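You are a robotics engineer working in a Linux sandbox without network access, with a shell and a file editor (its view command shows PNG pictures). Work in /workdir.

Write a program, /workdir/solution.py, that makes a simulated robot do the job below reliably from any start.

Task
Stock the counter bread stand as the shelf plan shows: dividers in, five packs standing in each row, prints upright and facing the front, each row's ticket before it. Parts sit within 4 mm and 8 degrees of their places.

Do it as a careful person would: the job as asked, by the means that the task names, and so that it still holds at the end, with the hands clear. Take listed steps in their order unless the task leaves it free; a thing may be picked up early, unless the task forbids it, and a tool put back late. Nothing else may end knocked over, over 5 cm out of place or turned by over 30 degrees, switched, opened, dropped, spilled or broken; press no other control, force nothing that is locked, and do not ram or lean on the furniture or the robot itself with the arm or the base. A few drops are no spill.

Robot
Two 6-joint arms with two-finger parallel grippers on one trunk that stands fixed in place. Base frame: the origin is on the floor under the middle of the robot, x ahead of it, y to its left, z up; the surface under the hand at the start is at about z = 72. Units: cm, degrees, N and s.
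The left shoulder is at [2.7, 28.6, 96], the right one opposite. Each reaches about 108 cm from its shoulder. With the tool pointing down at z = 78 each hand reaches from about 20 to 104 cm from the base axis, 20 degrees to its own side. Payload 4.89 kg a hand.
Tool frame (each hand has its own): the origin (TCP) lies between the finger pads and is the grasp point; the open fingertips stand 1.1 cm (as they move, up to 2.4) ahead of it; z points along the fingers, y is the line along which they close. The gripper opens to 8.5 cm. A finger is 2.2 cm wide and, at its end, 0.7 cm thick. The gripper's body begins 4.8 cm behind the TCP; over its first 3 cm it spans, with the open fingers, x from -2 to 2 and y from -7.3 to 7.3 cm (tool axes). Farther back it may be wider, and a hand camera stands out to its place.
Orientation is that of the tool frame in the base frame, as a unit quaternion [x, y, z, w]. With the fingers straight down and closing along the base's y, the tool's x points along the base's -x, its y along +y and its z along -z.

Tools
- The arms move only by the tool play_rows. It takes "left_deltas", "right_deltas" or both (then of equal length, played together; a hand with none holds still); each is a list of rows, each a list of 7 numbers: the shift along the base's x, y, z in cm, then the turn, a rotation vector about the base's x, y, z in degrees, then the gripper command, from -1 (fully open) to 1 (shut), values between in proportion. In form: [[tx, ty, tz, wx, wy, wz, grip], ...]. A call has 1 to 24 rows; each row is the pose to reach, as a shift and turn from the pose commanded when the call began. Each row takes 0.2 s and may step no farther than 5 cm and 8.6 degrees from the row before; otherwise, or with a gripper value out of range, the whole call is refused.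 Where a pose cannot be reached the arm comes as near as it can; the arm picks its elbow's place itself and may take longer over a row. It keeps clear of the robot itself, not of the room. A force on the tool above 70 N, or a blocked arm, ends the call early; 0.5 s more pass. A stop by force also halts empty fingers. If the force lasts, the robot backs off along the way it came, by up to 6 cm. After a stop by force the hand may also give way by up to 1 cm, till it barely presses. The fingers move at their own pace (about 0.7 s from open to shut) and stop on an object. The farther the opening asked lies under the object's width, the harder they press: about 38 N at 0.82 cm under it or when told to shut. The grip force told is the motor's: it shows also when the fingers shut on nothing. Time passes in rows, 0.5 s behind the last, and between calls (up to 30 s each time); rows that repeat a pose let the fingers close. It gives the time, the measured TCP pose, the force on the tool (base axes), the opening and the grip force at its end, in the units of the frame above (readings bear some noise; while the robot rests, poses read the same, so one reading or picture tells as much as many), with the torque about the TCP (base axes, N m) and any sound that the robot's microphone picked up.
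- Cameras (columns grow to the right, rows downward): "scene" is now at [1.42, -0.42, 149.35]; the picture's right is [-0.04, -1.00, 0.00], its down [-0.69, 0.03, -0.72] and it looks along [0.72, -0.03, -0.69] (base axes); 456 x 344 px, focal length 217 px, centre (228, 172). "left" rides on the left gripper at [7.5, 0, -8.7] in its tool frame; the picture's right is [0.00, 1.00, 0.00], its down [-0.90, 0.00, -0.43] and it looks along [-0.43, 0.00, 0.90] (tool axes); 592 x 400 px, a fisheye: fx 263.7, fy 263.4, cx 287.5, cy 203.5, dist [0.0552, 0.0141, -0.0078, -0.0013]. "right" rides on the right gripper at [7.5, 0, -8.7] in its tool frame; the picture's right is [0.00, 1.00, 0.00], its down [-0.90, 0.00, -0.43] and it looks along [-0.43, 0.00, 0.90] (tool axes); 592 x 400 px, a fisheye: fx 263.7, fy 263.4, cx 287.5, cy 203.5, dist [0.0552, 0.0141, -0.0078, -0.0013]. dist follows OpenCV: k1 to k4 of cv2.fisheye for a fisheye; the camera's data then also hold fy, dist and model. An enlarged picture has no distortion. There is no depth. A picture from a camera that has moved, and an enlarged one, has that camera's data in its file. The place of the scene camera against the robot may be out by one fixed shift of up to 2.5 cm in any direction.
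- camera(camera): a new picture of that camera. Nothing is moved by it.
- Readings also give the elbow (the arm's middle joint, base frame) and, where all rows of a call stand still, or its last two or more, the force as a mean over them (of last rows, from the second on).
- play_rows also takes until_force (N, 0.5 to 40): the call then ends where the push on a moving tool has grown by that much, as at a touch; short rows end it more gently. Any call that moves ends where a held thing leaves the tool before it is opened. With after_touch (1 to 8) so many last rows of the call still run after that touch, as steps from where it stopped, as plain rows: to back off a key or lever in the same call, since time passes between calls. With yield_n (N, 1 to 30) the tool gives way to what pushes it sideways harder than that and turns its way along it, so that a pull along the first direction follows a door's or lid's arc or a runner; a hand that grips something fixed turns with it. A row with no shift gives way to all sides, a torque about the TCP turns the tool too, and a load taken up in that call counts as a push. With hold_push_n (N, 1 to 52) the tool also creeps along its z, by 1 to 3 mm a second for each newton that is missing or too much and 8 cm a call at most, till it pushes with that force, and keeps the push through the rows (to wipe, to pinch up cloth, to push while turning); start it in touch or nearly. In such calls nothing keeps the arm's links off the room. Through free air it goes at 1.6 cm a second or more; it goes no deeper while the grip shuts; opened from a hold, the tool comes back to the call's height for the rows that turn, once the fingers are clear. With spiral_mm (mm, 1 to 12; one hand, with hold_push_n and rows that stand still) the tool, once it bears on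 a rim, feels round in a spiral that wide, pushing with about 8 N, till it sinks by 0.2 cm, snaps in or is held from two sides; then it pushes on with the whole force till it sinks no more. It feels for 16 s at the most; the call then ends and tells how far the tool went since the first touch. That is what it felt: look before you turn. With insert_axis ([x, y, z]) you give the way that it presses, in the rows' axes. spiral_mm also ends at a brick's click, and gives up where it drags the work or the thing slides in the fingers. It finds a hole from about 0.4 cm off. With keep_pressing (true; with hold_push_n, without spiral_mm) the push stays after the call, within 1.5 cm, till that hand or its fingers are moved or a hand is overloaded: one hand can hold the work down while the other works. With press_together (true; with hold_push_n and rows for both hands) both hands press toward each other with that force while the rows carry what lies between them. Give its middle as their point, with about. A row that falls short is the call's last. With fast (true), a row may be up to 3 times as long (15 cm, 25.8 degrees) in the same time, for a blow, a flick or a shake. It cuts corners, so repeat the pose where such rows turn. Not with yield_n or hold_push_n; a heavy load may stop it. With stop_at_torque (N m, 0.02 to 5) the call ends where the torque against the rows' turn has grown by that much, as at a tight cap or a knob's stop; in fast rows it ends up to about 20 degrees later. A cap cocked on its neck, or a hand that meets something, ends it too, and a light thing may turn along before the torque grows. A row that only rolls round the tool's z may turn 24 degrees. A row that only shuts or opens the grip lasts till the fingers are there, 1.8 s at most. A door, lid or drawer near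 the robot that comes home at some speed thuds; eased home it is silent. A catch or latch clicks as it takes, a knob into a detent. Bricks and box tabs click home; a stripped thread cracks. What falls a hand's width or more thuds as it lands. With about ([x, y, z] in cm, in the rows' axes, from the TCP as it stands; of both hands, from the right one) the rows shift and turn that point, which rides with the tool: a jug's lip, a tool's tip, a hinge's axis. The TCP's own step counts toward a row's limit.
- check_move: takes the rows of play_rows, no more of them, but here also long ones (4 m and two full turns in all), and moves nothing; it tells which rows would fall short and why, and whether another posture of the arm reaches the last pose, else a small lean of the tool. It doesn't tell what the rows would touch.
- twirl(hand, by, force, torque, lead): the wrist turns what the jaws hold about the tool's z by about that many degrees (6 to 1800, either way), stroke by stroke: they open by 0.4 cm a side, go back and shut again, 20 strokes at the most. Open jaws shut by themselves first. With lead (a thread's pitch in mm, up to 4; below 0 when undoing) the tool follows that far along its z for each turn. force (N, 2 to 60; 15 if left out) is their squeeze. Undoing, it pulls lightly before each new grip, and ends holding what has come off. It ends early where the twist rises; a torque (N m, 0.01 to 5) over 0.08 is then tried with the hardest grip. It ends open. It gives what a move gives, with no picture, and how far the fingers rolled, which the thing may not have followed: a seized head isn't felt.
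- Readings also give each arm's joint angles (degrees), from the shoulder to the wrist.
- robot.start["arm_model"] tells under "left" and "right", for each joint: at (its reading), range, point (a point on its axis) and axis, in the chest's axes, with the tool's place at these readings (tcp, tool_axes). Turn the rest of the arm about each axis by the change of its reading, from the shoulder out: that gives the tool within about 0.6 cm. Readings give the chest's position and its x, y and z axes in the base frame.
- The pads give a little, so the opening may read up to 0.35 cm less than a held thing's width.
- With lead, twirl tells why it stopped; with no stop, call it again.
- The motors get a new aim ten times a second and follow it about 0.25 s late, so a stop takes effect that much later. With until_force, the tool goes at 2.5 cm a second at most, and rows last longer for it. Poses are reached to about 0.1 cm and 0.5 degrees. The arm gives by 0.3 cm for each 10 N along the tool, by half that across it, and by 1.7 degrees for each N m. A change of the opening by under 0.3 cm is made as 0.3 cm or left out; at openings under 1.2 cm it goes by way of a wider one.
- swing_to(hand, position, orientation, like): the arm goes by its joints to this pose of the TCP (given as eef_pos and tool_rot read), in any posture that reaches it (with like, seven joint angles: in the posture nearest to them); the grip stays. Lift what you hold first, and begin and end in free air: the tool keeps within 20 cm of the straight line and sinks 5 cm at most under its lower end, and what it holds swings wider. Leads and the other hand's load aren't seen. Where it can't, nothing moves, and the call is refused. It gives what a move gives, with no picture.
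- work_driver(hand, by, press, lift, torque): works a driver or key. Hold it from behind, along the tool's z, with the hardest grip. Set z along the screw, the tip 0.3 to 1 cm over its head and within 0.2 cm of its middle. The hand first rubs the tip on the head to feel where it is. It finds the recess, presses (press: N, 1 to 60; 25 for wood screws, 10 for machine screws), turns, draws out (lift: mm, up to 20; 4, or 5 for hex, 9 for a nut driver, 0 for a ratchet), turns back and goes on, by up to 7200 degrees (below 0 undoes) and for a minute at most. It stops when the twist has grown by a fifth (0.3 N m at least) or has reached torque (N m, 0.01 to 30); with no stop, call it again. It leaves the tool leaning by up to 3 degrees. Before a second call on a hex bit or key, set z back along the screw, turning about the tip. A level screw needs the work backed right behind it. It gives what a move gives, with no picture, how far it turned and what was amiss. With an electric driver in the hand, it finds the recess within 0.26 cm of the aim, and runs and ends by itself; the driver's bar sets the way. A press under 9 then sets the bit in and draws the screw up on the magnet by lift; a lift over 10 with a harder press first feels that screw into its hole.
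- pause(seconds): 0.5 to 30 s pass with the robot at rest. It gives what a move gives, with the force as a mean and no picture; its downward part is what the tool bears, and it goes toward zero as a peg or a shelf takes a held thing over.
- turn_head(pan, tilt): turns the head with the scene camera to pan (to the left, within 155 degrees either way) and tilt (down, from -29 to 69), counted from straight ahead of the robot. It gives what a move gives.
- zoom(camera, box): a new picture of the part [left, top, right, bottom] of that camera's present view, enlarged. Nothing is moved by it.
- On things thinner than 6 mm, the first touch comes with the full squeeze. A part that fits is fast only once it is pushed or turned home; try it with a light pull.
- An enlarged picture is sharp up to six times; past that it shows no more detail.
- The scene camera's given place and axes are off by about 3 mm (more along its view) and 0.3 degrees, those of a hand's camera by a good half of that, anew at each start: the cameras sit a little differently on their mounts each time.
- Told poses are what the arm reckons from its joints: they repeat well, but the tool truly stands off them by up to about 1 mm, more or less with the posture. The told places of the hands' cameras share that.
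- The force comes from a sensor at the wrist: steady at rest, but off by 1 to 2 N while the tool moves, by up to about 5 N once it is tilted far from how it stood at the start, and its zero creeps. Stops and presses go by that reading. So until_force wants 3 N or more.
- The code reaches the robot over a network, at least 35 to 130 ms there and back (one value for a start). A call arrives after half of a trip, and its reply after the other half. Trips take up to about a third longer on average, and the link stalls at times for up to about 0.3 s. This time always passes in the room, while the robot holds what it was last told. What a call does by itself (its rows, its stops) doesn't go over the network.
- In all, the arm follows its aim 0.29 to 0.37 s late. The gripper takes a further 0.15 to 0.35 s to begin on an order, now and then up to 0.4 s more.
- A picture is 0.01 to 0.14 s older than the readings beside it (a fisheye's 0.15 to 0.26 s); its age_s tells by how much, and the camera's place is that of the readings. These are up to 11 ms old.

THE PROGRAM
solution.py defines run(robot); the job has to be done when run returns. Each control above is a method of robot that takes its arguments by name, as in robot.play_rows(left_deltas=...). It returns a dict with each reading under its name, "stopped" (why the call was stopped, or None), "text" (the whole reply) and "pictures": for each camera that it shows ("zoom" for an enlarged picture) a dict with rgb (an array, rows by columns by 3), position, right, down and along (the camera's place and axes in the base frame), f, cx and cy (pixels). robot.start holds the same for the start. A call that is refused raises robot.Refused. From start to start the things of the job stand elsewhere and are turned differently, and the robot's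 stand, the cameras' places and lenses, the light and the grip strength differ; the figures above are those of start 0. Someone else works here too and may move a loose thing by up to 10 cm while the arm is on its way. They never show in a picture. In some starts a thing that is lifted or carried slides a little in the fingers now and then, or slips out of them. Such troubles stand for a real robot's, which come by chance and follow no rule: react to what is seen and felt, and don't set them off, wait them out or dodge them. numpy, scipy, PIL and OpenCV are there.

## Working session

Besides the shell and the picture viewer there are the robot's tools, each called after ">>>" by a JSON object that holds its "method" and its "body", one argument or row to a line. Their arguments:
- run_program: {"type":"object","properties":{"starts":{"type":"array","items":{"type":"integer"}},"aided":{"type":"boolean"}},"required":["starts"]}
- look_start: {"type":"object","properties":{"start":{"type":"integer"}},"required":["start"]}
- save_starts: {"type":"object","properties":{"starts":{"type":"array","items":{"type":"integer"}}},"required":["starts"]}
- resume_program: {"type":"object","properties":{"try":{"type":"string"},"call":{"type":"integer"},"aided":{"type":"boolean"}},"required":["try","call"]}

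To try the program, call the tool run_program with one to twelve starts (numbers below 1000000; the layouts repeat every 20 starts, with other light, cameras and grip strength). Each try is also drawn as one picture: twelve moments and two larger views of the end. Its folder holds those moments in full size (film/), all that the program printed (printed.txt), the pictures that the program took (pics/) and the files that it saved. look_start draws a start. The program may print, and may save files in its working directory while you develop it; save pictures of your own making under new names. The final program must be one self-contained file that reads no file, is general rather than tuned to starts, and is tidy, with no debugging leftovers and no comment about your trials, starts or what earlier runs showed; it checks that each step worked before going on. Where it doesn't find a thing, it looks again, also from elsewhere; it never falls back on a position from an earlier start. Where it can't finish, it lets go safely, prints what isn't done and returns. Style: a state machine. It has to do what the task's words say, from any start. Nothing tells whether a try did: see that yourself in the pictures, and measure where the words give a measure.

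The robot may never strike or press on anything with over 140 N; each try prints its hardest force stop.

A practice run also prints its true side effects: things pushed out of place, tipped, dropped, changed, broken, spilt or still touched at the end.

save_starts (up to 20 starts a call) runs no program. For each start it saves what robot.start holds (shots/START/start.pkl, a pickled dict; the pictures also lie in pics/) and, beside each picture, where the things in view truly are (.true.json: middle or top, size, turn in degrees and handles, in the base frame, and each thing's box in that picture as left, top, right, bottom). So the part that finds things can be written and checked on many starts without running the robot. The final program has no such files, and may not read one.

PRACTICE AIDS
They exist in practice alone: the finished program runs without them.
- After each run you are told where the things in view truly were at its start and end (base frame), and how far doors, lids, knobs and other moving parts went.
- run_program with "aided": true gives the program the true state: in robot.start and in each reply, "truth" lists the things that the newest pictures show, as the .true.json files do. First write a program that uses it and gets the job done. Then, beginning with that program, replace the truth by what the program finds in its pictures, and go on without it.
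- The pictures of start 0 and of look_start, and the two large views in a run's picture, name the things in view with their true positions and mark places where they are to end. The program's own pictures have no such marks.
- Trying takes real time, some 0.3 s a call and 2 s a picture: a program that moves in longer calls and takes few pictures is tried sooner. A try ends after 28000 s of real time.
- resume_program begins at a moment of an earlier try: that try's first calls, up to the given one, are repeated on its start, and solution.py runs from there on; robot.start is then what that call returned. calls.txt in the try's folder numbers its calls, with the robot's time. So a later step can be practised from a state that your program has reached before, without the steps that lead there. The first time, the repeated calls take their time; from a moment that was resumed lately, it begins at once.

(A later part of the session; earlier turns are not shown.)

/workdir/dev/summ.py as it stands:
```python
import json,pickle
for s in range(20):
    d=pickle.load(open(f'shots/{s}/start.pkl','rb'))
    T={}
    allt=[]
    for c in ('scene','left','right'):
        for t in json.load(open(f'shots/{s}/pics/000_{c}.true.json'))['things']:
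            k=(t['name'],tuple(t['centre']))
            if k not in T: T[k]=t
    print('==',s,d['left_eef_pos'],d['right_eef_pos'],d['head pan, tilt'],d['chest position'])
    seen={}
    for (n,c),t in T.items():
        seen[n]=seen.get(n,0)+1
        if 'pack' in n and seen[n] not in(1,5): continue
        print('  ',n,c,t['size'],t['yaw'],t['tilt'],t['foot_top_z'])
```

View /workdir/dev/all.png

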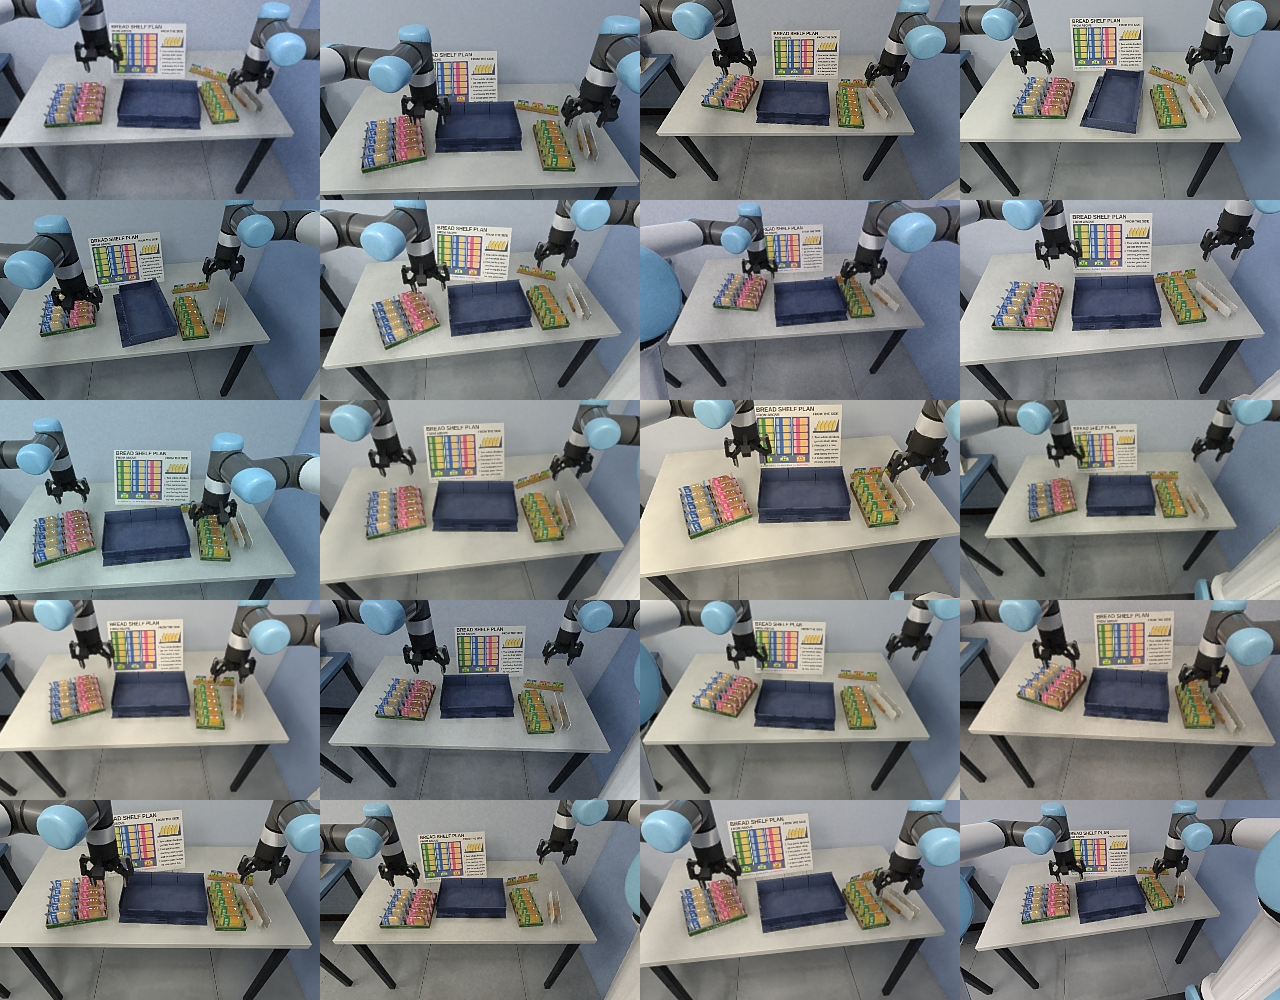

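```bash
cd /workdir && python3 dev/summ.py | grep -E "stand|==" | cut -c1-110 | tail -16; cat > solution.py <<'E'
import numpy as np, pickle
def run(robot):
    out=[]
    def z(cam,box):
        r=robot.zoom(camera=cam,box=box); out.append(r); print(r['text'][:400]); print({k:(v if k!='rgb' else v.shape) for k,v in r['pictures']['zoom'].items()})
    print(robot.start.get('truth'))
    z('scene',[175,78,270,148])
    z('scene',[215,90,268,145])
    z('scene',[175,135,280,205])
    z('scene',[255,130,315,170])
    z('scene',[265,140,350,205])
    z('scene',[95,145,180,205])
    pickle.dump(out,open('out.pkl','wb'))
E
```

```text
== 12 [61.72, 19.93, 104.81] [56.73, -28.15, 100.24] [-1.6, 46.0] [-0.01, 0.0, 95.99]
   counter bread stand (76.5, 1.0, 76.0) [38.2, 26.1, 8.1] -90.0 0 [72.0, 80.1]
== 13 [53.27, 17.69, 107.86] [67.19, -32.52, 102.46] [1.7, 47.2] [0.0, 0.0, 95.99]
   counter bread stand (73.4, 1.8, 76.0) [38.2, 26.1, 8.1] -87.0 0 [72.0, 80.1]
== 14 [66.61, 18.86, 102.55] [66.18, -39.2, 106.3] [-1.3, 45.2] [-0.0, -0.0, 96.0]
   counter bread stand (72.4, 1.0, 76.0) [38.2, 26.1, 8.1] -95.0 0 [72.0, 80.1]
== 15 [60.29, 25.02, 102.9] [55.66, -21.98, 98.73] [3.2, 46.2] [0.0, 0.0, 96.0]
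   counter bread stand (75.9, 1.5, 76.0) [38.2, 26.1, 8.1] -93.0 0 [72.0, 80.1]
== 16 [53.71, 15.94, 104.34] [59.64, -30.99, 100.33] [0.4, 45.2] [0.0, 0.01, 96.0]
   counter bread stand (76.9, -0.8, 76.0) [38.2, 26.1, 8.1] -92.0 0 [72.0, 80.1]
== 17 [61.59, 28.77, 101.45] [68.01, -32.16, 107.73] [-0.2, 44.2] [0.0, 0.01, 96.01]
   counter bread stand (81.2, 2.2, 76.0) [38.2, 26.1, 8.1] -91.0 0 [72.0, 80.1]
== 18 [57.87, 17.9, 104.02] [52.1, -36.79, 99.95] [-7.0, 44.2] [-0.0, -0.0, 96.01]
   counter bread stand (76.9, -10.0, 76.0) [38.2, 26.1, 8.1] -86.0 0 [72.0, 80.1]
== 19 [63.84, 9.48, 100.15] [57.65, -33.3, 100.48] [-9.7, 45.8] [0.0, -0.01, 95.99]
   counter bread stand (73.7, -8.9, 76.0) [38.2, 26.1, 8.1] -87.0 0 [72.0, 80.1]
```

>>> {"method": "run_program", "body": {
  "starts": [7],
  "aided": true
}}

```text
start 7: the program ran to its end; ended at 1 s after 6 calls; force stops 0; side effects: none; picture: runs/003_start7/film.png
truly, at the start (base frame, cm): counter bread stand middle [70.8, -8.8, 76.0], turned -93.0 degrees; row divider middle [68.4, -53.5, 75.3], turned -70.0 degrees; row divider middle [69.6, -56.9, 75.3], turned -70.0 degrees; fresh soft roll pack middle [59.9, -40.7, 75.7], turned -88.0 degrees; fresh soft roll pack middle [65.1, -40.4, 75.7], turned -87.0 degrees; fresh soft roll pack middle [70.3, -40.1, 75.7], turned -87.0 degrees; fresh soft roll pack middle [75.5, -39.9, 75.7], turned -88.0 degrees; fresh soft roll pack middle [80.6, -39.6, 75.7], turned -88.0 degrees; soft roll ticket middle [88.4, -49.8, 75.0], turned -86.0 degrees; fresh milk roll pack middle [64.6, 37.5, 75.7], turned -98.0 degrees; fresh milk roll pack middle [69.7, 36.8, 75.7], turned -98.0 degrees; fresh milk roll pack middle [74.9, 36.1, 75.7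], turned -98.0 degrees; fresh milk roll pack middle [80.0, 35.4, 75.7], turned -98.0 degrees; fresh milk roll pack middle [85.1, 34.8, 75.7], turned -99.0 degrees; milk roll ticket middle [87.3, -34.6, 75.0], turned -86.0 degrees; fresh bean roll pack middle [62.9, 25.1, 75.7], turned -98.0 degrees
truly, at the end (base frame, cm): counter bread stand middle [70.8, -8.8, 76.0], turned -93.0 degrees; row divider middle [68.4, -53.5, 75.3], turned -70.0 degrees; row divider middle [69.6, -56.9, 75.3], turned -70.0 degrees; fresh soft roll pack middle [59.9, -40.7, 75.7], turned -88.0 degrees; fresh soft roll pack middle [65.1, -40.4, 75.7], turned -87.0 degrees; fresh soft roll pack middle [70.3, -40.1, 75.7], turned -87.0 degrees; fresh soft roll pack middle [75.5, -39.9, 75.7], turned -88.0 degrees; fresh soft roll pack middle [80.6, -39.6, 75.7], turned -88.0 degrees; soft roll ticket middle [88.4, -49.8, 75.0], turned -86.0 degrees; fresh milk roll pack middle [64.6, 37.5, 75.7], turned -98.0 degrees; fresh milk roll pack middle [69.7, 36.8, 75.7], turned -98.0 degrees; fresh milk roll pack middle [74.9, 36.1, 75.7], turned -98.0 degrees; fresh milk roll pack middle [80.0, 35.4, 75.7], turned -98.0 degrees; fresh milk roll pack middle [85.1, 34.8, 75.7], turned -99.0 degrees; milk roll ticket middle [87.3, -34.6, 75.0], turned -86.0 degrees; fresh bean roll pack middle [62.9, 25.1, 75.7], turned -98.0 degrees
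centre': [74.9, 36.1, 75.7], 'size': [11.7, 6.6, 3.6], 'yaw': -98.0, 'tilt': 76, 'foot_top_z': [72.1, 79.4]}, {'name': 'fresh milk roll pack', 'centre': [80.0, 35.4, 75.7], 'size': [11.7, 6.6, 3.6], 'yaw': -98.0, 'tilt': 76, 'foot_top_z': [72.0, 79.4]}, {'name': 'fresh milk roll pack', 'centre': [85.1, 34.8, 75.7], 'size': [11.7, 6.6, 3.6], 'yaw': -99.0, 'tilt': 74, 'foot_top_z': [72.0, 79.4]}, {'name': 'milk roll ticket', 'centre': [87.3, -34.6, 75.0], 'size': [5.6, 0.4, 4.4], 'yaw': -86.0, 'tilt': 0, 'foot_top_z': [72.8, 77.2]}, {'name': 'fresh bean roll pack', 'centre': [62.9, 25.1, 75.7], 'size': [11.7, 6.6, 3.6], 'yaw': -98.0, 'tilt': 76, 'foot_top_z': [72.1, 79.4]}]
4.80 times; it has an f, cx and cy of its own
{'position': array([  1.12,  -1.06, 148.94]), 'right': array([-0.1079, -0.9942,  0.    ]), 'down': array([-0.7163,  0.0778, -0.6935]), 'along': array([ 0.6894, -0.0748, -0.7205]), 'f': 1077.5, 'cx': 254.4, 'cy': 455.2, 'age_s': 0.036, 'rgb': (344, 456, 3)}
6.25 times; it has an f, cx and cy of its own
{'position': array([  1.12,  -1.06, 148.94]), 'right': array([-0.1079, -0.9942,  0.    ]), 'down': array([-0.7163,  0.0778, -0.6935]), 'along': array([ 0.6894, -0.0748, -0.7205]), 'f': 1404.1, 'cx': 143.6, 'cy': 512.9, 'age_s': 0.033, 'rgb': (344, 456, 3)}
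4.34 times; it has an f, cx and cy of its own
{'position': array([  1.12,  -1.06, 148.94]), 'right': array([-0.1079, -0.9942,  0.    ]), 'down': array([-0.7163,  0.0778, -0.6935]), 'along': array([ 0.6894, -0.0748, -0.7205]), 'f': 974.9, 'cx': 230.2, 'cy': 180.7, 'age_s': 0.029, 'rgb': (344, 456, 3)}
7.60 times; it has an f, cx and cy of its own
{'position': array([  1.12,  -1.06, 148.94]), 'right': array([-0.1079, -0.9942,  0.    ]), 'down': array([-0.7163,  0.0778, -0.6935]), 'along': array([ 0.6894, -0.0748, -0.7205]), 'f': 1706.1, 'cx': -205.2, 'cy': 339.2, 'age_s': 0.025, 'rgb': (344, 456, 3)}
5.29 times; it has an f, cx and cy of its own
{'position': array([  1.12,  -1.06, 148.94]), 'right': array([-0.1079, -0.9942,  0.    ]), 'down': array([-0.7163,  0.0778, -0.6935]), 'along': array([ 0.6894, -0.0748, -0.7205]), 'f': 1188.0, 'cx': -192.7, 'cy': 169.4, 'age_s': 0.022, 'rgb': (344, 456, 3)}
5.36 times; it has an f, cx and cy of its own
{'position': array([  1.12,  -1.06, 148.94]), 'right': array([-0.1079, -0.9942,  0.    ]), 'down': array([-0.7163,  0.0778, -0.6935]), 'along': array([ 0.6894, -0.0748, -0.7205]), 'f': 1204.3, 'cx': 713.5, 'cy': 155.9, 'age_s': 0.018, 'rgb': (344, 456, 3)}
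```

```bash
cd /workdir && ls -R runs/003_start7 | head -50; cat runs/003_start7/calls.txt; cat > dev/mont.py <<'E'
import sys,numpy as np,cv2
# usage: mont.py out cols scale files...
out,cols,scale=sys.argv[1],int(sys.argv[2]),float(sys.argv[3])
ims=[cv2.imread(f) for f in sys.argv[4:]]
ims=[cv2.resize(i,None,fx=scale,fy=scale,interpolation=cv2.INTER_CUBIC if scale>1 else cv2.INTER_AREA) for i in ims]
for i,f in zip(ims,sys.argv[4:]): cv2.putText(i,f.split('/')[-1][:-4],(3,12),0,0.4,(0,255,255),1)
h=max(i.shape[0] for i in ims);w=max(i.shape[1] for i in ims)
rows=(len(ims)+cols-1)//cols
M=np.zeros((rows*h,cols*w,3),np.uint8)
for k,i in enumerate(ims): M[k//cols*h:k//cols*h+i.shape[0],k%cols*w:k%cols*w+i.shape[1]]=i
cv2.imwrite(out,M)
E
python3 dev/mont.py dev/m.png 3 1.3 runs/003_start7/pics/*zoom*.png
```

```text
runs/003_start7:
calls.txt
film
film.png
out.pkl
pics
printed.txt
solution.py

runs/003_start7/film:
00_0s.png
01_0s.png
02_0s.png
03_0s.png
04_0s.png
05_0s.png
06_1s.png
07_1s.png
08_1s.png
09_1s.png
10_1s.png
11_1s.png

runs/003_start7/pics:
000_left.json
000_left.png
000_right.json
000_right.png
000_scene.json
000_scene.png
001_zoom.json
001_zoom.png
002_zoom.json
002_zoom.png
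003_zoom.json
003_zoom.png
004_zoom.json
004_zoom.png
005_zoom.json
005_zoom.png
006_zoom.json
006_zoom.png
1 0.1 s zoom
2 0.2 s zoom
3 0.3 s zoom
4 0.5 s zoom
5 0.6 s zoom
6 0.7 s zoom
```

View /workdir/dev/m.png

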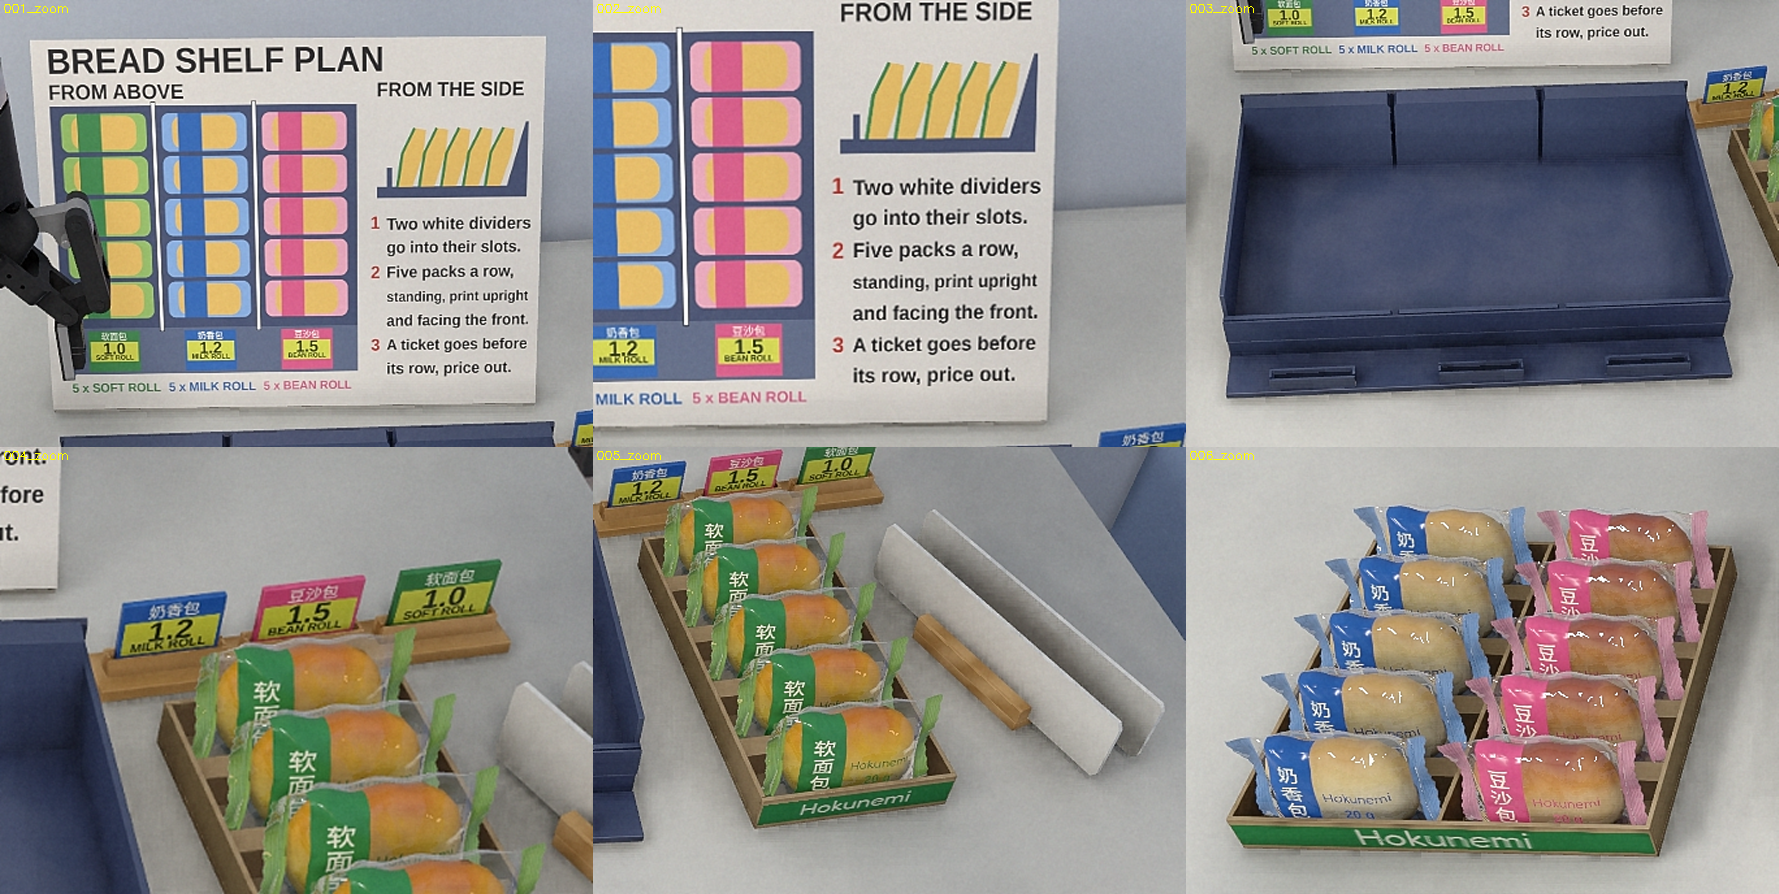

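View /workdir/runs/003_start7/film.png

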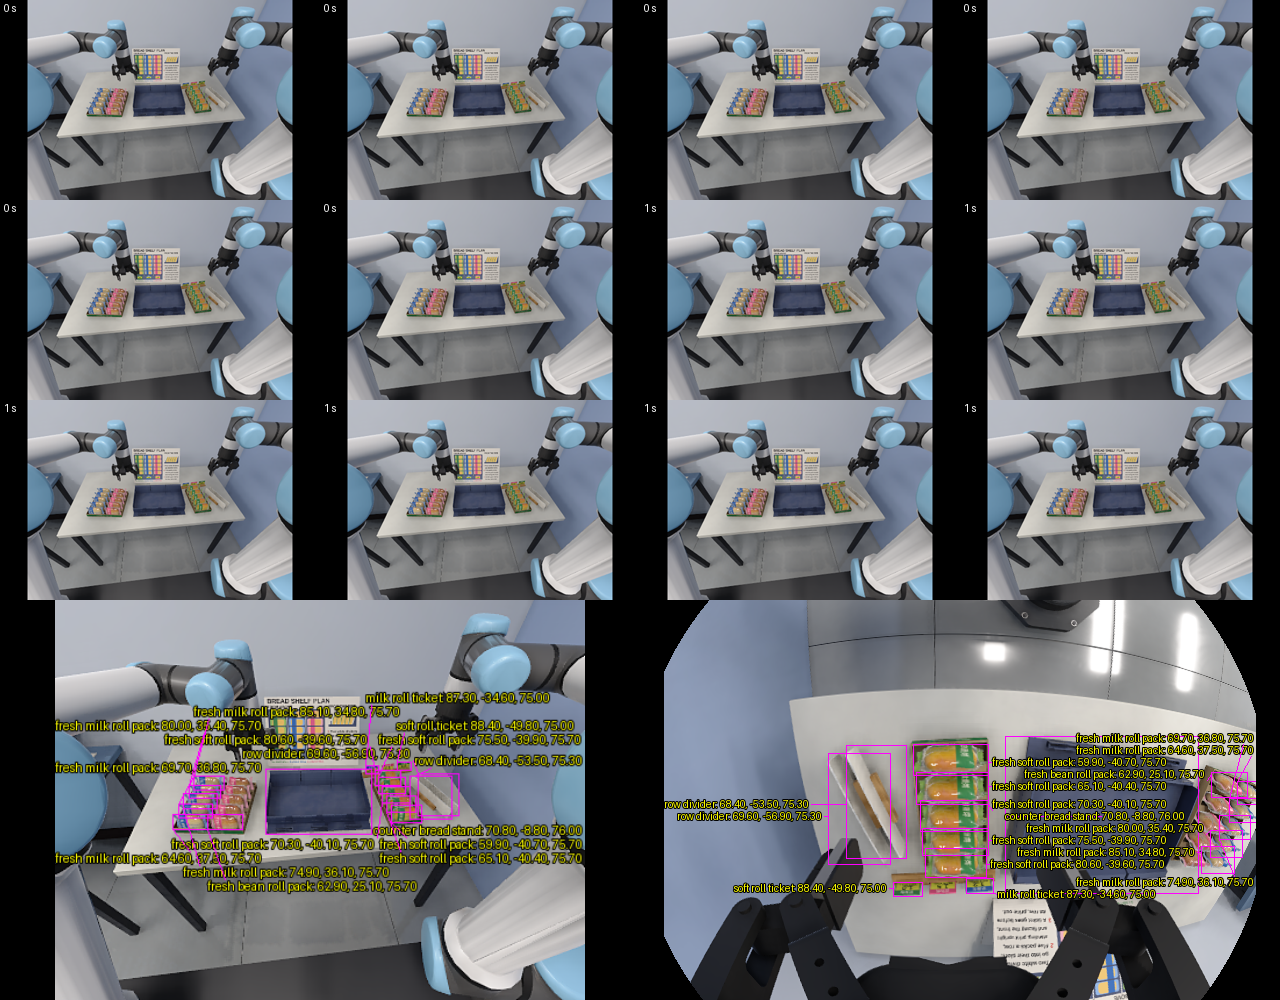

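```bash
cd /workdir && head -c 3000 runs/003_start7/printed.txt; python3 -c "
import pickle
o=pickle.load(open('runs/003_start7/out.pkl','rb'))
for r in o:
    print(r.keys())
    for t in r.get('truth',[]): print('   ',t)
" | cut -c1-250 | head -70
```

```text
[{'name': 'counter bread stand', 'centre': [70.8, -8.8, 76.0], 'size': [38.2, 26.1, 8.1], 'yaw': -93.0, 'tilt': 0, 'foot_top_z': [72.0, 80.1]}, {'name': 'row divider', 'centre': [68.4, -53.5, 75.3], 'size': [0.3, 21.7, 5.0], 'yaw': -70.0, 'tilt': 0, 'foot_top_z': [72.8, 77.8]}, {'name': 'row divider', 'centre': [69.6, -56.9, 75.3], 'size': [0.3, 21.7, 5.0], 'yaw': -70.0, 'tilt': 0, 'foot_top_z': [72.8, 77.8]}, {'name': 'fresh soft roll pack', 'centre': [59.9, -40.7, 75.7], 'size': [11.7, 6.6, 3.6], 'yaw': -88.0, 'tilt': 75, 'foot_top_z': [72.0, 79.4]}, {'name': 'fresh soft roll pack', 'centre': [65.1, -40.4, 75.7], 'size': [11.7, 6.6, 3.6], 'yaw': -87.0, 'tilt': 76, 'foot_top_z': [72.0, 79.4]}, {'name': 'fresh soft roll pack', 'centre': [70.3, -40.1, 75.7], 'size': [11.7, 6.6, 3.6], 'yaw': -87.0, 'tilt': 75, 'foot_top_z': [72.0, 79.4]}, {'name': 'fresh soft roll pack', 'centre': [75.5, -39.9, 75.7], 'size': [11.7, 6.6, 3.6], 'yaw': -88.0, 'tilt': 75, 'foot_top_z': [72.0, 79.4]}, {'name': 'fresh soft roll pack', 'centre': [80.6, -39.6, 75.7], 'size': [11.7, 6.6, 3.6], 'yaw': -88.0, 'tilt': 75, 'foot_top_z': [72.0, 79.4]}, {'name': 'soft roll ticket', 'centre': [88.4, -49.8, 75.0], 'size': [5.6, 0.4, 4.4], 'yaw': -86.0, 'tilt': 0, 'foot_top_z': [72.8, 77.2]}, {'name': 'fresh milk roll pack', 'centre': [64.6, 37.5, 75.7], 'size': [11.7, 6.6, 3.6], 'yaw': -98.0, 'tilt': 76, 'foot_top_z': [72.1, 79.4]}, {'name': 'fresh milk roll pack', 'centre': [69.7, 36.8, 75.7], 'size': [11.7, 6.6, 3.6], 'yaw': -98.0, 'tilt': 75, 'foot_top_z':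 [72.0, 79.4]}, {'name': 'fresh milk roll pack', 'centre': [74.9, 36.1, 75.7], 'size': [11.7, 6.6, 3.6], 'yaw': -98.0, 'tilt': 76, 'foot_top_z': [72.1, 79.4]}, {'name': 'fresh milk roll pack', 'centre': [80.0, 35.4, 75.7], 'size': [11.7, 6.6, 3.6], 'yaw': -98.0, 'tilt': 76, 'foot_top_z': [72.0, 79.4]}, {'name': 'fresh milk roll pack', 'centre': [85.1, 34.8, 75.7], 'size': [11.7, 6.6, 3.6], 'yaw': -99.0, 'tilt': 74, 'foot_top_z': [72.0, 79.4]}, {'name': 'milk roll ticket', 'centre': [87.3, -34.6, 75.0], 'size': [5.6, 0.4, 4.4], 'yaw': -86.0, 'tilt': 0, 'foot_top_z': [72.8, 77.2]}, {'name': 'fresh bean roll pack', 'centre': [62.9, 25.1, 75.7], 'size': [11.7, 6.6, 3.6], 'yaw': -98.0, 'tilt': 76, 'foot_top_z': [72.1, 79.4]}]
4.80 times; it has an f, cx and cy of its own
{'position': array([  1.12,  -1.06, 148.94]), 'right': array([-0.1079, -0.9942,  0.    ]), 'down': array([-0.7163,  0.0778, -0.6935]), 'along': array([ 0.6894, -0.0748, -0.7205]), 'f': 1077.5, 'cx': 254.4, 'cy': 455.2, 'age_s': 0.036, 'rgb': (344, 456, 3)}
6.25 times; it has an f, cx and cy of its own
{'position': array([  1.12,  -1.06, 148.94]), 'right': array([-0.1079, -0.9942,  0.    ]), 'down': array([-0.7163,  0.0778, -0.6935]), 'along': array([ 0.6894, -0.0748, -0.7205]), 'f': 1404.1, 'cx': 143.6, 'cy': 512.9, 'age_s': 0.033, 'rgb': (344, 456, 3)}
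4.34 times; it has an f, cx and cy of its own
{'position': array([  1.12,  -1.06, 148.94]), 'right': array([-0.10dict_keys(['stopped', 'text', '4.80 times; it has an f, cx and cy of its own', 'truth', 'pictures'])
    {'name': 'counter bread stand', 'centre': [70.8, -8.8, 76.0], 'size': [38.2, 26.1, 8.1], 'yaw': -93.0, 'tilt': 0, 'foot_top_z': [72.0, 80.1]}
    {'name': 'row divider', 'centre': [68.4, -53.5, 75.3], 'size': [0.3, 21.7, 5.0], 'yaw': -70.0, 'tilt': 0, 'foot_top_z': [72.8, 77.8]}
    {'name': 'row divider', 'centre': [69.6, -56.9, 75.3], 'size': [0.3, 21.7, 5.0], 'yaw': -70.0, 'tilt': 0, 'foot_top_z': [72.8, 77.8]}
    {'name': 'fresh soft roll pack', 'centre': [59.9, -40.7, 75.7], 'size': [11.7, 6.6, 3.6], 'yaw': -88.0, 'tilt': 75, 'foot_top_z': [72.0, 79.4]}
    {'name': 'fresh soft roll pack', 'centre': [65.1, -40.4, 75.7], 'size': [11.7, 6.6, 3.6], 'yaw': -87.0, 'tilt': 76, 'foot_top_z': [72.0, 79.4]}
    {'name': 'fresh soft roll pack', 'centre': [70.3, -40.1, 75.7], 'size': [11.7, 6.6, 3.6], 'yaw': -87.0, 'tilt': 75, 'foot_top_z': [72.0, 79.4]}
    {'name': 'fresh soft roll pack', 'centre': [75.5, -39.9, 75.7], 'size': [11.7, 6.6, 3.6], 'yaw': -88.0, 'tilt': 75, 'foot_top_z': [72.0, 79.4]}
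    {'name': 'fresh soft roll pack', 'centre': [80.6, -39.6, 75.7], 'size': [11.7, 6.6, 3.6], 'yaw': -88.0, 'tilt': 75, 'foot_top_z': [72.0, 79.4]}
    {'name': 'soft roll ticket', 'centre': [88.4, -49.8, 75.0], 'size': [5.6, 0.4, 4.4], 'yaw': -86.0, 'tilt': 0, 'foot_top_z': [72.8, 77.2]}
    {'name': 'fresh milk roll pack', 'centre': [64.6, 37.5, 75.7], 'size': [11.7, 6.6, 3.6], 'yaw': -98.0, 'tilt': 76, 'foot_top_z': [72.1, 79.4]}
    {'name': 'fresh milk roll pack', 'centre': [69.7, 36.8, 75.7], 'size': [11.7, 6.6, 3.6], 'yaw': -98.0, 'tilt': 75, 'foot_top_z': [72.0, 79.4]}
    {'name': 'fresh milk roll pack', 'centre': [74.9, 36.1, 75.7], 'size': [11.7, 6.6, 3.6], 'yaw': -98.0, 'tilt': 76, 'foot_top_z': [72.1, 79.4]}
    {'name': 'fresh milk roll pack', 'centre': [80.0, 35.4, 75.7], 'size': [11.7, 6.6, 3.6], 'yaw': -98.0, 'tilt': 76, 'foot_top_z': [72.0, 79.4]}
    {'name': 'fresh milk roll pack', 'centre': [85.1, 34.8, 75.7], 'size': [11.7, 6.6, 3.6], 'yaw': -99.0, 'tilt': 74, 'foot_top_z': [72.0, 79.4]}
    {'name': 'milk roll ticket', 'centre': [87.3, -34.6, 75.0], 'size': [5.6, 0.4, 4.4], 'yaw': -86.0, 'tilt': 0, 'foot_top_z': [72.8, 77.2]}
    {'name': 'fresh bean roll pack', 'centre': [62.9, 25.1, 75.7], 'size': [11.7, 6.6, 3.6], 'yaw': -98.0, 'tilt': 76, 'foot_top_z': [72.1, 79.4]}
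dict_keys(['stopped', 'text', '6.25 times; it has an f, cx and cy of its own', 'truth', 'pictures'])
    {'name': 'counter bread stand', 'centre': [70.8, -8.8, 76.0], 'size': [38.2, 26.1, 8.1], 'yaw': -93.0, 'tilt': 0, 'foot_top_z': [72.0, 80.1]}
    {'name': 'row divider', 'centre': [68.4, -53.5, 75.3], 'size': [0.3, 21.7, 5.0], 'yaw': -70.0, 'tilt': 0, 'foot_top_z': [72.8, 77.8]}
    {'name': 'row divider', 'centre': [69.6, -56.9, 75.3], 'size': [0.3, 21.7, 5.0], 'yaw': -70.0, 'tilt': 0, 'foot_top_z': [72.8, 77.8]}
    {'name': 'fresh soft roll pack', 'centre': [59.9, -40.7, 75.7], 'size': [11.7, 6.6, 3.6], 'yaw': -88.0, 'tilt': 75, 'foot_top_z': [72.0, 79.4]}
    {'name': 'fresh soft roll pack', 'centre': [65.1, -40.4, 75.7], 'size': [11.7, 6.6, 3.6], 'yaw': -87.0, 'tilt': 76, 'foot_top_z': [72.0, 79.4]}
    {'name': 'fresh soft roll pack', 'centre': [70.3, -40.1, 75.7], 'size': [11.7, 6.6, 3.6], 'yaw': -87.0, 'tilt': 75, 'foot_top_z': [72.0, 79.4]}
    {'name': 'fresh soft roll pack', 'centre': [75.5, -39.9, 75.7], 'size': [11.7, 6.6, 3.6], 'yaw': -88.0, 'tilt': 75, 'foot_top_z': [72.0, 79.4]}
    {'name': 'fresh soft roll pack', 'centre': [80.6, -39.6, 75.7], 'size': [11.7, 6.6, 3.6], 'yaw': -88.0, 'tilt': 75, 'foot_top_z': [72.0, 79.4]}
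    {'name': 'soft roll ticket', 'centre': [88.4, -49.8, 75.0], 'size': [5.6, 0.4, 4.4], 'yaw': -86.0, 'tilt': 0, 'foot_top_z': [72.8, 77.2]}
    {'name': 'fresh milk roll pack', 'centre': [64.6, 37.5, 75.7], 'size': [11.7, 6.6, 3.6], 'yaw': -98.0, 'tilt': 76, 'foot_top_z': [72.1, 79.4]}
    {'name': 'fresh milk roll pack', 'centre': [69.7, 36.8, 75.7], 'size': [11.7, 6.6, 3.6], 'yaw': -98.0, 'tilt': 75, 'foot_top_z': [72.0, 79.4]}
    {'name': 'fresh milk roll pack', 'centre': [74.9, 36.1, 75.7], 'size': [11.7, 6.6, 3.6], 'yaw': -98.0, 'tilt': 76, 'foot_top_z': [72.1, 79.4]}
    {'name': 'fresh milk roll pack', 'centre': [80.0, 35.4, 75.7], 'size': [11.7, 6.6, 3.6], 'yaw': -98.0, 'tilt': 76, 'foot_top_z': [72.0, 79.4]}
    {'name': 'fresh milk roll pack', 'centre': [85.1, 34.8, 75.7], 'size': [11.7, 6.6, 3.6], 'yaw': -99.0, 'tilt': 74, 'foot_top_z': [72.0, 79.4]}
    {'name': 'milk roll ticket', 'centre': [87.3, -34.6, 75.0], 'size': [5.6, 0.4, 4.4], 'yaw': -86.0, 'tilt': 0, 'foot_top_z': [72.8, 77.2]}
    {'name': 'fresh bean roll pack', 'centre': [62.9, 25.1, 75.7], 'size': [11.7, 6.6, 3.6], 'yaw': -98.0, 'tilt': 76, 'foot_top_z': [72.1, 79.4]}
dict_keys(['stopped', 'text', '4.34 times; it has an f, cx and cy of its own', 'truth', 'pictures'])
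    {'name': 'counter bread stand', 'centre': [70.8, -8.8, 76.0], 'size': [38.2, 26.1, 8.1], 'yaw': -93.0, 'tilt': 0, 'foot_top_z': [72.0, 80.1]}
    {'name': 'row divider', 'centre': [68.4, -53.5, 75.3], 'size': [0.3, 21.7, 5.0], 'yaw': -70.0, 'tilt': 0, 'foot_top_z': [72.8, 77.8]}
    {'name': 'row divider', 'centre': [69.6, -56.9, 75.3], 'size': [0.3, 21.7, 5.0], 'yaw': -70.0, 'tilt': 0, 'foot_top_z': [72.8, 77.8]}
    {'name': 'fresh soft roll pack', 'centre': [59.9, -40.7, 75.7], 'size': [11.7, 6.6, 3.6], 'yaw': -88.0, 'tilt': 75, 'foot_top_z': [72.0, 79.4]}
    {'name': 'fresh soft roll pack', 'centre': [65.1, -40.4, 75.7], 'size': [11.7, 6.6, 3.6], 'yaw': -87.0, 'tilt': 76, 'foot_top_z': [72.0, 79.4]}
    {'name': 'fresh soft roll pack', 'centre': [70.3, -40.1, 75.7], 'size': [11.7, 6.6, 3.6], 'yaw': -87.0, 'tilt': 75, 'foot_top_z': [72.0, 79.4]}
    {'name': 'fresh soft roll pack', 'centre': [75.5, -39.9, 75.7], 'size': [11.7, 6.6, 3.6], 'yaw': -88.0, 'tilt': 75, 'foot_top_z': [72.0, 79.4]}
    {'name': 'fresh soft roll pack', 'centre': [80.6, -39.6, 75.7], 'size': [11.7, 6.6, 3.6], 'yaw': -88.0, 'tilt': 75, 'foot_top_z': [72.0, 79.4]}
    {'name': 'soft roll ticket', 'centre': [88.4, -49.8, 75.0], 'size': [5.6, 0.4, 4.4], 'yaw': -86.0, 'tilt': 0, 'foot_top_z': [72.8, 77.2]}
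    {'name': 'fresh milk roll pack', 'centre': [64.6, 37.5, 75.7], 'size': [11.7, 6.6, 3.6], 'yaw': -98.0, 'tilt': 76, 'foot_top_z': [72.1, 79.4]}
    {'name': 'fresh milk roll pack', 'centre': [69.7, 36.8, 75.7], 'size': [11.7, 6.6, 3.6], 'yaw': -98.0, 'tilt': 75, 'foot_top_z': [72.0, 79.4]}
    {'name': 'fresh milk roll pack', 'centre': [74.9, 36.1, 75.7], 'size': [11.7, 6.6, 3.6], 'yaw': -98.0, 'tilt': 76, 'foot_top_z': [72.1, 79.4]}
    {'name': 'fresh milk roll pack', 'centre': [80.0, 35.4, 75.7], 'size': [11.7, 6.6, 3.6], 'yaw': -98.0, 'tilt': 76, 'foot_top_z': [72.0, 79.4]}
    {'name': 'fresh milk roll pack', 'centre': [85.1, 34.8, 75.7], 'size': [11.7, 6.6, 3.6], 'yaw': -99.0, 'tilt': 74, 'foot_top_z': [72.0, 79.4]}
    {'name': 'milk roll ticket', 'centre': [87.3, -34.6, 75.0], 'size': [5.6, 0.4, 4.4], 'yaw': -86.0, 'tilt': 0, 'foot_top_z': [72.8, 77.2]}
    {'name': 'fresh bean roll pack', 'centre': [62.9, 25.1, 75.7], 'size': [11.7, 6.6, 3.6], 'yaw': -98.0, 'tilt': 76, 'foot_top_z': [72.1, 79.4]}
dict_keys(['stopped', 'text', '7.60 times; it has an f, cx and cy of its own', 'truth', 'pictures'])
    {'name': 'counter bread stand', 'centre': [70.8, -8.8, 76.0], 'size': [38.2, 26.1, 8.1], 'yaw': -93.0, 'tilt': 0, 'foot_top_z': [72.0, 80.1]}
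    {'name': 'row divider', 'centre': [68.4, -53.5, 75.3], 'size': [0.3, 21.7, 5.0], 'yaw': -70.0, 'tilt': 0, 'foot_top_z': [72.8, 77.8]}
    {'name': 'row divider', 'centre': [69.6, -56.9, 75.3], 'size': [0.3, 21.7, 5.0], 'yaw': -70.0, 'tilt': 0, 'foot_top_z': [72.8, 77.8]}
    {'name': 'fresh soft roll pack', 'centre': [59.9, -40.7, 75.7], 'size': [11.7, 6.6, 3.6], 'yaw': -88.0, 'tilt': 75, 'foot_top_z': [72.0, 79.4]}
    {'name': 'fresh soft roll pack', 'centre': [65.1, -40.4, 75.7], 'size': [11.7, 6.6, 3.6], 'yaw': -87.0, 'tilt': 76, 'foot_top_z': [72.0, 79.4]}
    {'name': 'fresh soft roll pack', 'centre': [70.3, -40.1, 75.7], 'size': [11.7, 6.6, 3.6], 'yaw': -87.0, 'tilt': 75, 'foot_top_z': [72.0, 79.4]}
    {'name': 'fresh soft roll pack', 'centre': [75.5, -39.9, 75.7], 'size': [11.7, 6.6, 3.6], 'yaw': -88.0, 'tilt': 75, 'foot_top_z': [72.0, 79.4]}
    {'name': 'fresh soft roll pack', 'centre': [80.6, -39.6, 75.7], 'size': [11.7, 6.6, 3.6], 'yaw': -88.0, 'tilt': 75, 'foot_top_z': [72.0, 79.4]}
    {'name': 'soft roll ticket', 'centre': [88.4, -49.8, 75.0], 'size': [5.6, 0.4, 4.4], 'yaw': -86.0, 'tilt': 0, 'foot_top_z': [72.8, 77.2]}
    {'name': 'fresh milk roll pack', 'centre': [64.6, 37.5, 75.7], 'size': [11.7, 6.6, 3.6], 'yaw': -98.0, 'tilt': 76, 'foot_top_z': [72.1, 79.4]}
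    {'name': 'fresh milk roll pack', 'centre': [69.7, 36.8, 75.7], 'size': [11.7, 6.6, 3.6], 'yaw': -98.0, 'tilt': 75, 'foot_top_z': [72.0, 79.4]}
    {'name': 'fresh milk roll pack', 'centre': [74.9, 36.1, 75.7], 'size': [11.7, 6.6, 3.6], 'yaw': -98.0, 'tilt': 76, 'foot_top_z': [72.1, 79.4]}
    {'name': 'fresh milk roll pack', 'centre': [80.0, 35.4, 75.7], 'size': [11.7, 6.6, 3.6], 'yaw': -98.0, 'tilt': 76, 'foot_top_z': [72.0, 79.4]}
    {'name': 'fresh milk roll pack', 'centre': [85.1, 34.8, 75.7], 'size': [11.7, 6.6, 3.6], 'yaw': -99.0, 'tilt': 74, 'foot_top_z': [72.0, 79.4]}
    {'name': 'milk roll ticket', 'centre': [87.3, -34.6, 75.0], 'size': [5.6, 0.4, 4.4], 'yaw': -86.0, 'tilt': 0, 'foot_top_z': [72.8, 77.2]}
    {'name': 'fresh bean roll pack', 'centre': [62.9, 25.1, 75.7], 'size': [11.7, 6.6, 3.6], 'yaw': -98.0, 'tilt': 76, 'foot_top_z': [72.1, 79.4]}
dict_keys(['stopped', 'text', '5.29 times; it has an f, cx and cy of its own', 'truth', 'pictures'])
    {'name': 'counter bread stand', 'centre': [70.8, -8.8, 76.0], 'size': [38.2, 26.1, 8.1], 'yaw': -93.0, 'tilt': 0, 'foot_top_z': [72.0, 80.1]}
```

```bash
cd /workdir && cat > dev/lib0.py <<'E'
import numpy as np, pickle, time
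from scipy.spatial.transform import Rotation as Rot
def Rz(a): return Rot.from_euler('z',a,degrees=True).as_matrix()
def Ry(a): return Rot.from_euler('y',a,degrees=True).as_matrix()
def Rx(a): return Rot.from_euler('x',a,degrees=True).as_matrix()
DOWN=np.diag([-1.,1,-1])
class H:
    def __init__(s,robot,side,log):
        s.r=robot;s.side=side;s.log=log;s.last=robot.start;s.sync();s.g=1-2*min(8.5,s.last[side+'_opening'])/8.5
        if s.last[side+'_grasp_force']>5: s.g=min(1,s.g+0.1)
    def sync(s):
        s.p=np.array(s.last[s.side+'_eef_pos']);s.R=Rot.from_quat(s.last[s.side+'_tool_rot']).as_matrix()
    def get(s,k): return s.last[s.side+'_'+k]
    def move(s,p=None,R=None,w=None,step=4,ang=8,hold=0,tag='',**kw):
        p=s.p if p is None else np.array(p,float);R=s.R if R is None else R
        if w is not None: s.g=float(np.clip(1-2*w/8.5,-1,1))
        d=p-s.p;rv=Rot.from_matrix(R@s.R.T).as_rotvec(degrees=True)
        n=int(max(1,np.ceil(np.linalg.norm(d)/step),np.ceil(np.linalg.norm(rv)/ang)))
        fr=[(i+1)/n for i in range(n)]+[1]*hold;done=0
        while fr:
            c,fr=fr[:24],fr[24:]
            rows=[[*map(float,d*(f-done)),*map(float,rv*(f-done)),s.g] for f in c];done=c[-1]
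            t=time.time()
            s.last=s.r.play_rows(**{s.side+'_deltas':rows},**kw)
            if s.last['stopped']: break
        s.p,s.R=p,R
        e=np.array(s.get('eef_pos'))-p
        if s.last['stopped'] or np.linalg.norm(e)>1: s.sync()
        print(tag,s.side[0],s.get('eef_pos'),'err',e.round(2),'F',s.get('wrist_force'),'o',s.get('opening'),'gf',s.get('grasp_force'),s.last['stopped'],'%.1fs'%(time.time()-t))
        return s.last
    def cam_to(s,cpos,target,right):
        a=np.array(target,float)-cpos;a/=np.linalg.norm(a)
        r=np.array(right,float);r-=a*(r@a);r/=np.linalg.norm(r);d=np.cross(a,r)
        C=np.array([[0,1,0],[-.9027,0,-.4303],[-.4303,0,.9027]]).T
        R=np.array([r,d,a]).T@C.T
        R=Rot.from_matrix(R).as_matrix()
        s.move(np.array(cpos)-R@[7.5,0,-8.7],R)
    def pic(s,tag,box=None,cam=None):
        cam=cam or s.side
        r=s.r.camera(camera=cam) if box is None else s.r.zoom(camera=cam,box=[int(b) for b in box])
        p=dict(list(r['pictures'].values())[0]);p['tag']=tag;p['truth']=r.get('truth');p['tcp']=s.get('eef_pos');p['q']=s.get('tool_rot')
        s.log.append(p);return p
E
cat > dev/mk.sh <<'E'
#!/bin/bash
cd /workdir; cat "$@" > solution.py
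E
chmod +x dev/mk.sh
cat > dev/e1.py <<'E'
def run(robot):
    log=[];L=H(robot,'left',log);R=H(robot,'right',log)
    L.move([55,38,105])
    print(L.last['text']); print(L.last.keys(), list(L.last['pictures']))
    def views(h,tag,c,t,right,sizes=(300,)):
        h.cam_to(np.array(c,float),t,right)
        h.move(hold=1)
        for w in sizes:
            if w==0: h.pic(tag)
            else: h.pic(tag+str(w),[288-w/2,203-w/2*400/592,288+w/2,203+w/2*400/592])
    try:
        views(R,'top',[72,1,105],[74,1,72],[0,1,0],(0,330))
        views(R,'frontslot',[66,-5.3,92],[66.5,-5.3,72],[0,1,0],(0,110))
        views(R,'holder',[65,-11.6,90],[65.5,-11.6,72],[0,1,0],(130,))
        views(R,'backslot',[80,-5.3,95],[88,-5.3,76],[0,1,0],(0,130,))
        views(R,'front',[50,-8,86],[66,-8,75],[0,1,0],(0,260,))
        R.move(R.p+[0,0,12])
        views(R,'side',[72,-32,96],[74,-12,75],[-1,0,0],(0,330))
        views(R,'carton',[66,-27,100],[67,-27,75],[0,1,0],(0,330,150))
        views(R,'div',[70,-43,97],[71,-43,75],[-1,0.3,0],(0,330,))
        views(R,'tick',[76,-33.5,95],[87.4,-34.5,75],[0,1,0],(0,280,))
        views(L,'cartonL',[72,40,103],[75,40,75],[0,1,0],(0,330,))
        views(L,'cartonLside',[69,62,92],[74.8,45.5,75],[1,0.32,0],(0,330,))
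    finally:
        pickle.dump(log,open('log.pkl','wb'))
E
dev/mk.sh dev/lib0.py dev/e1.py
```

```text
(no output)
```

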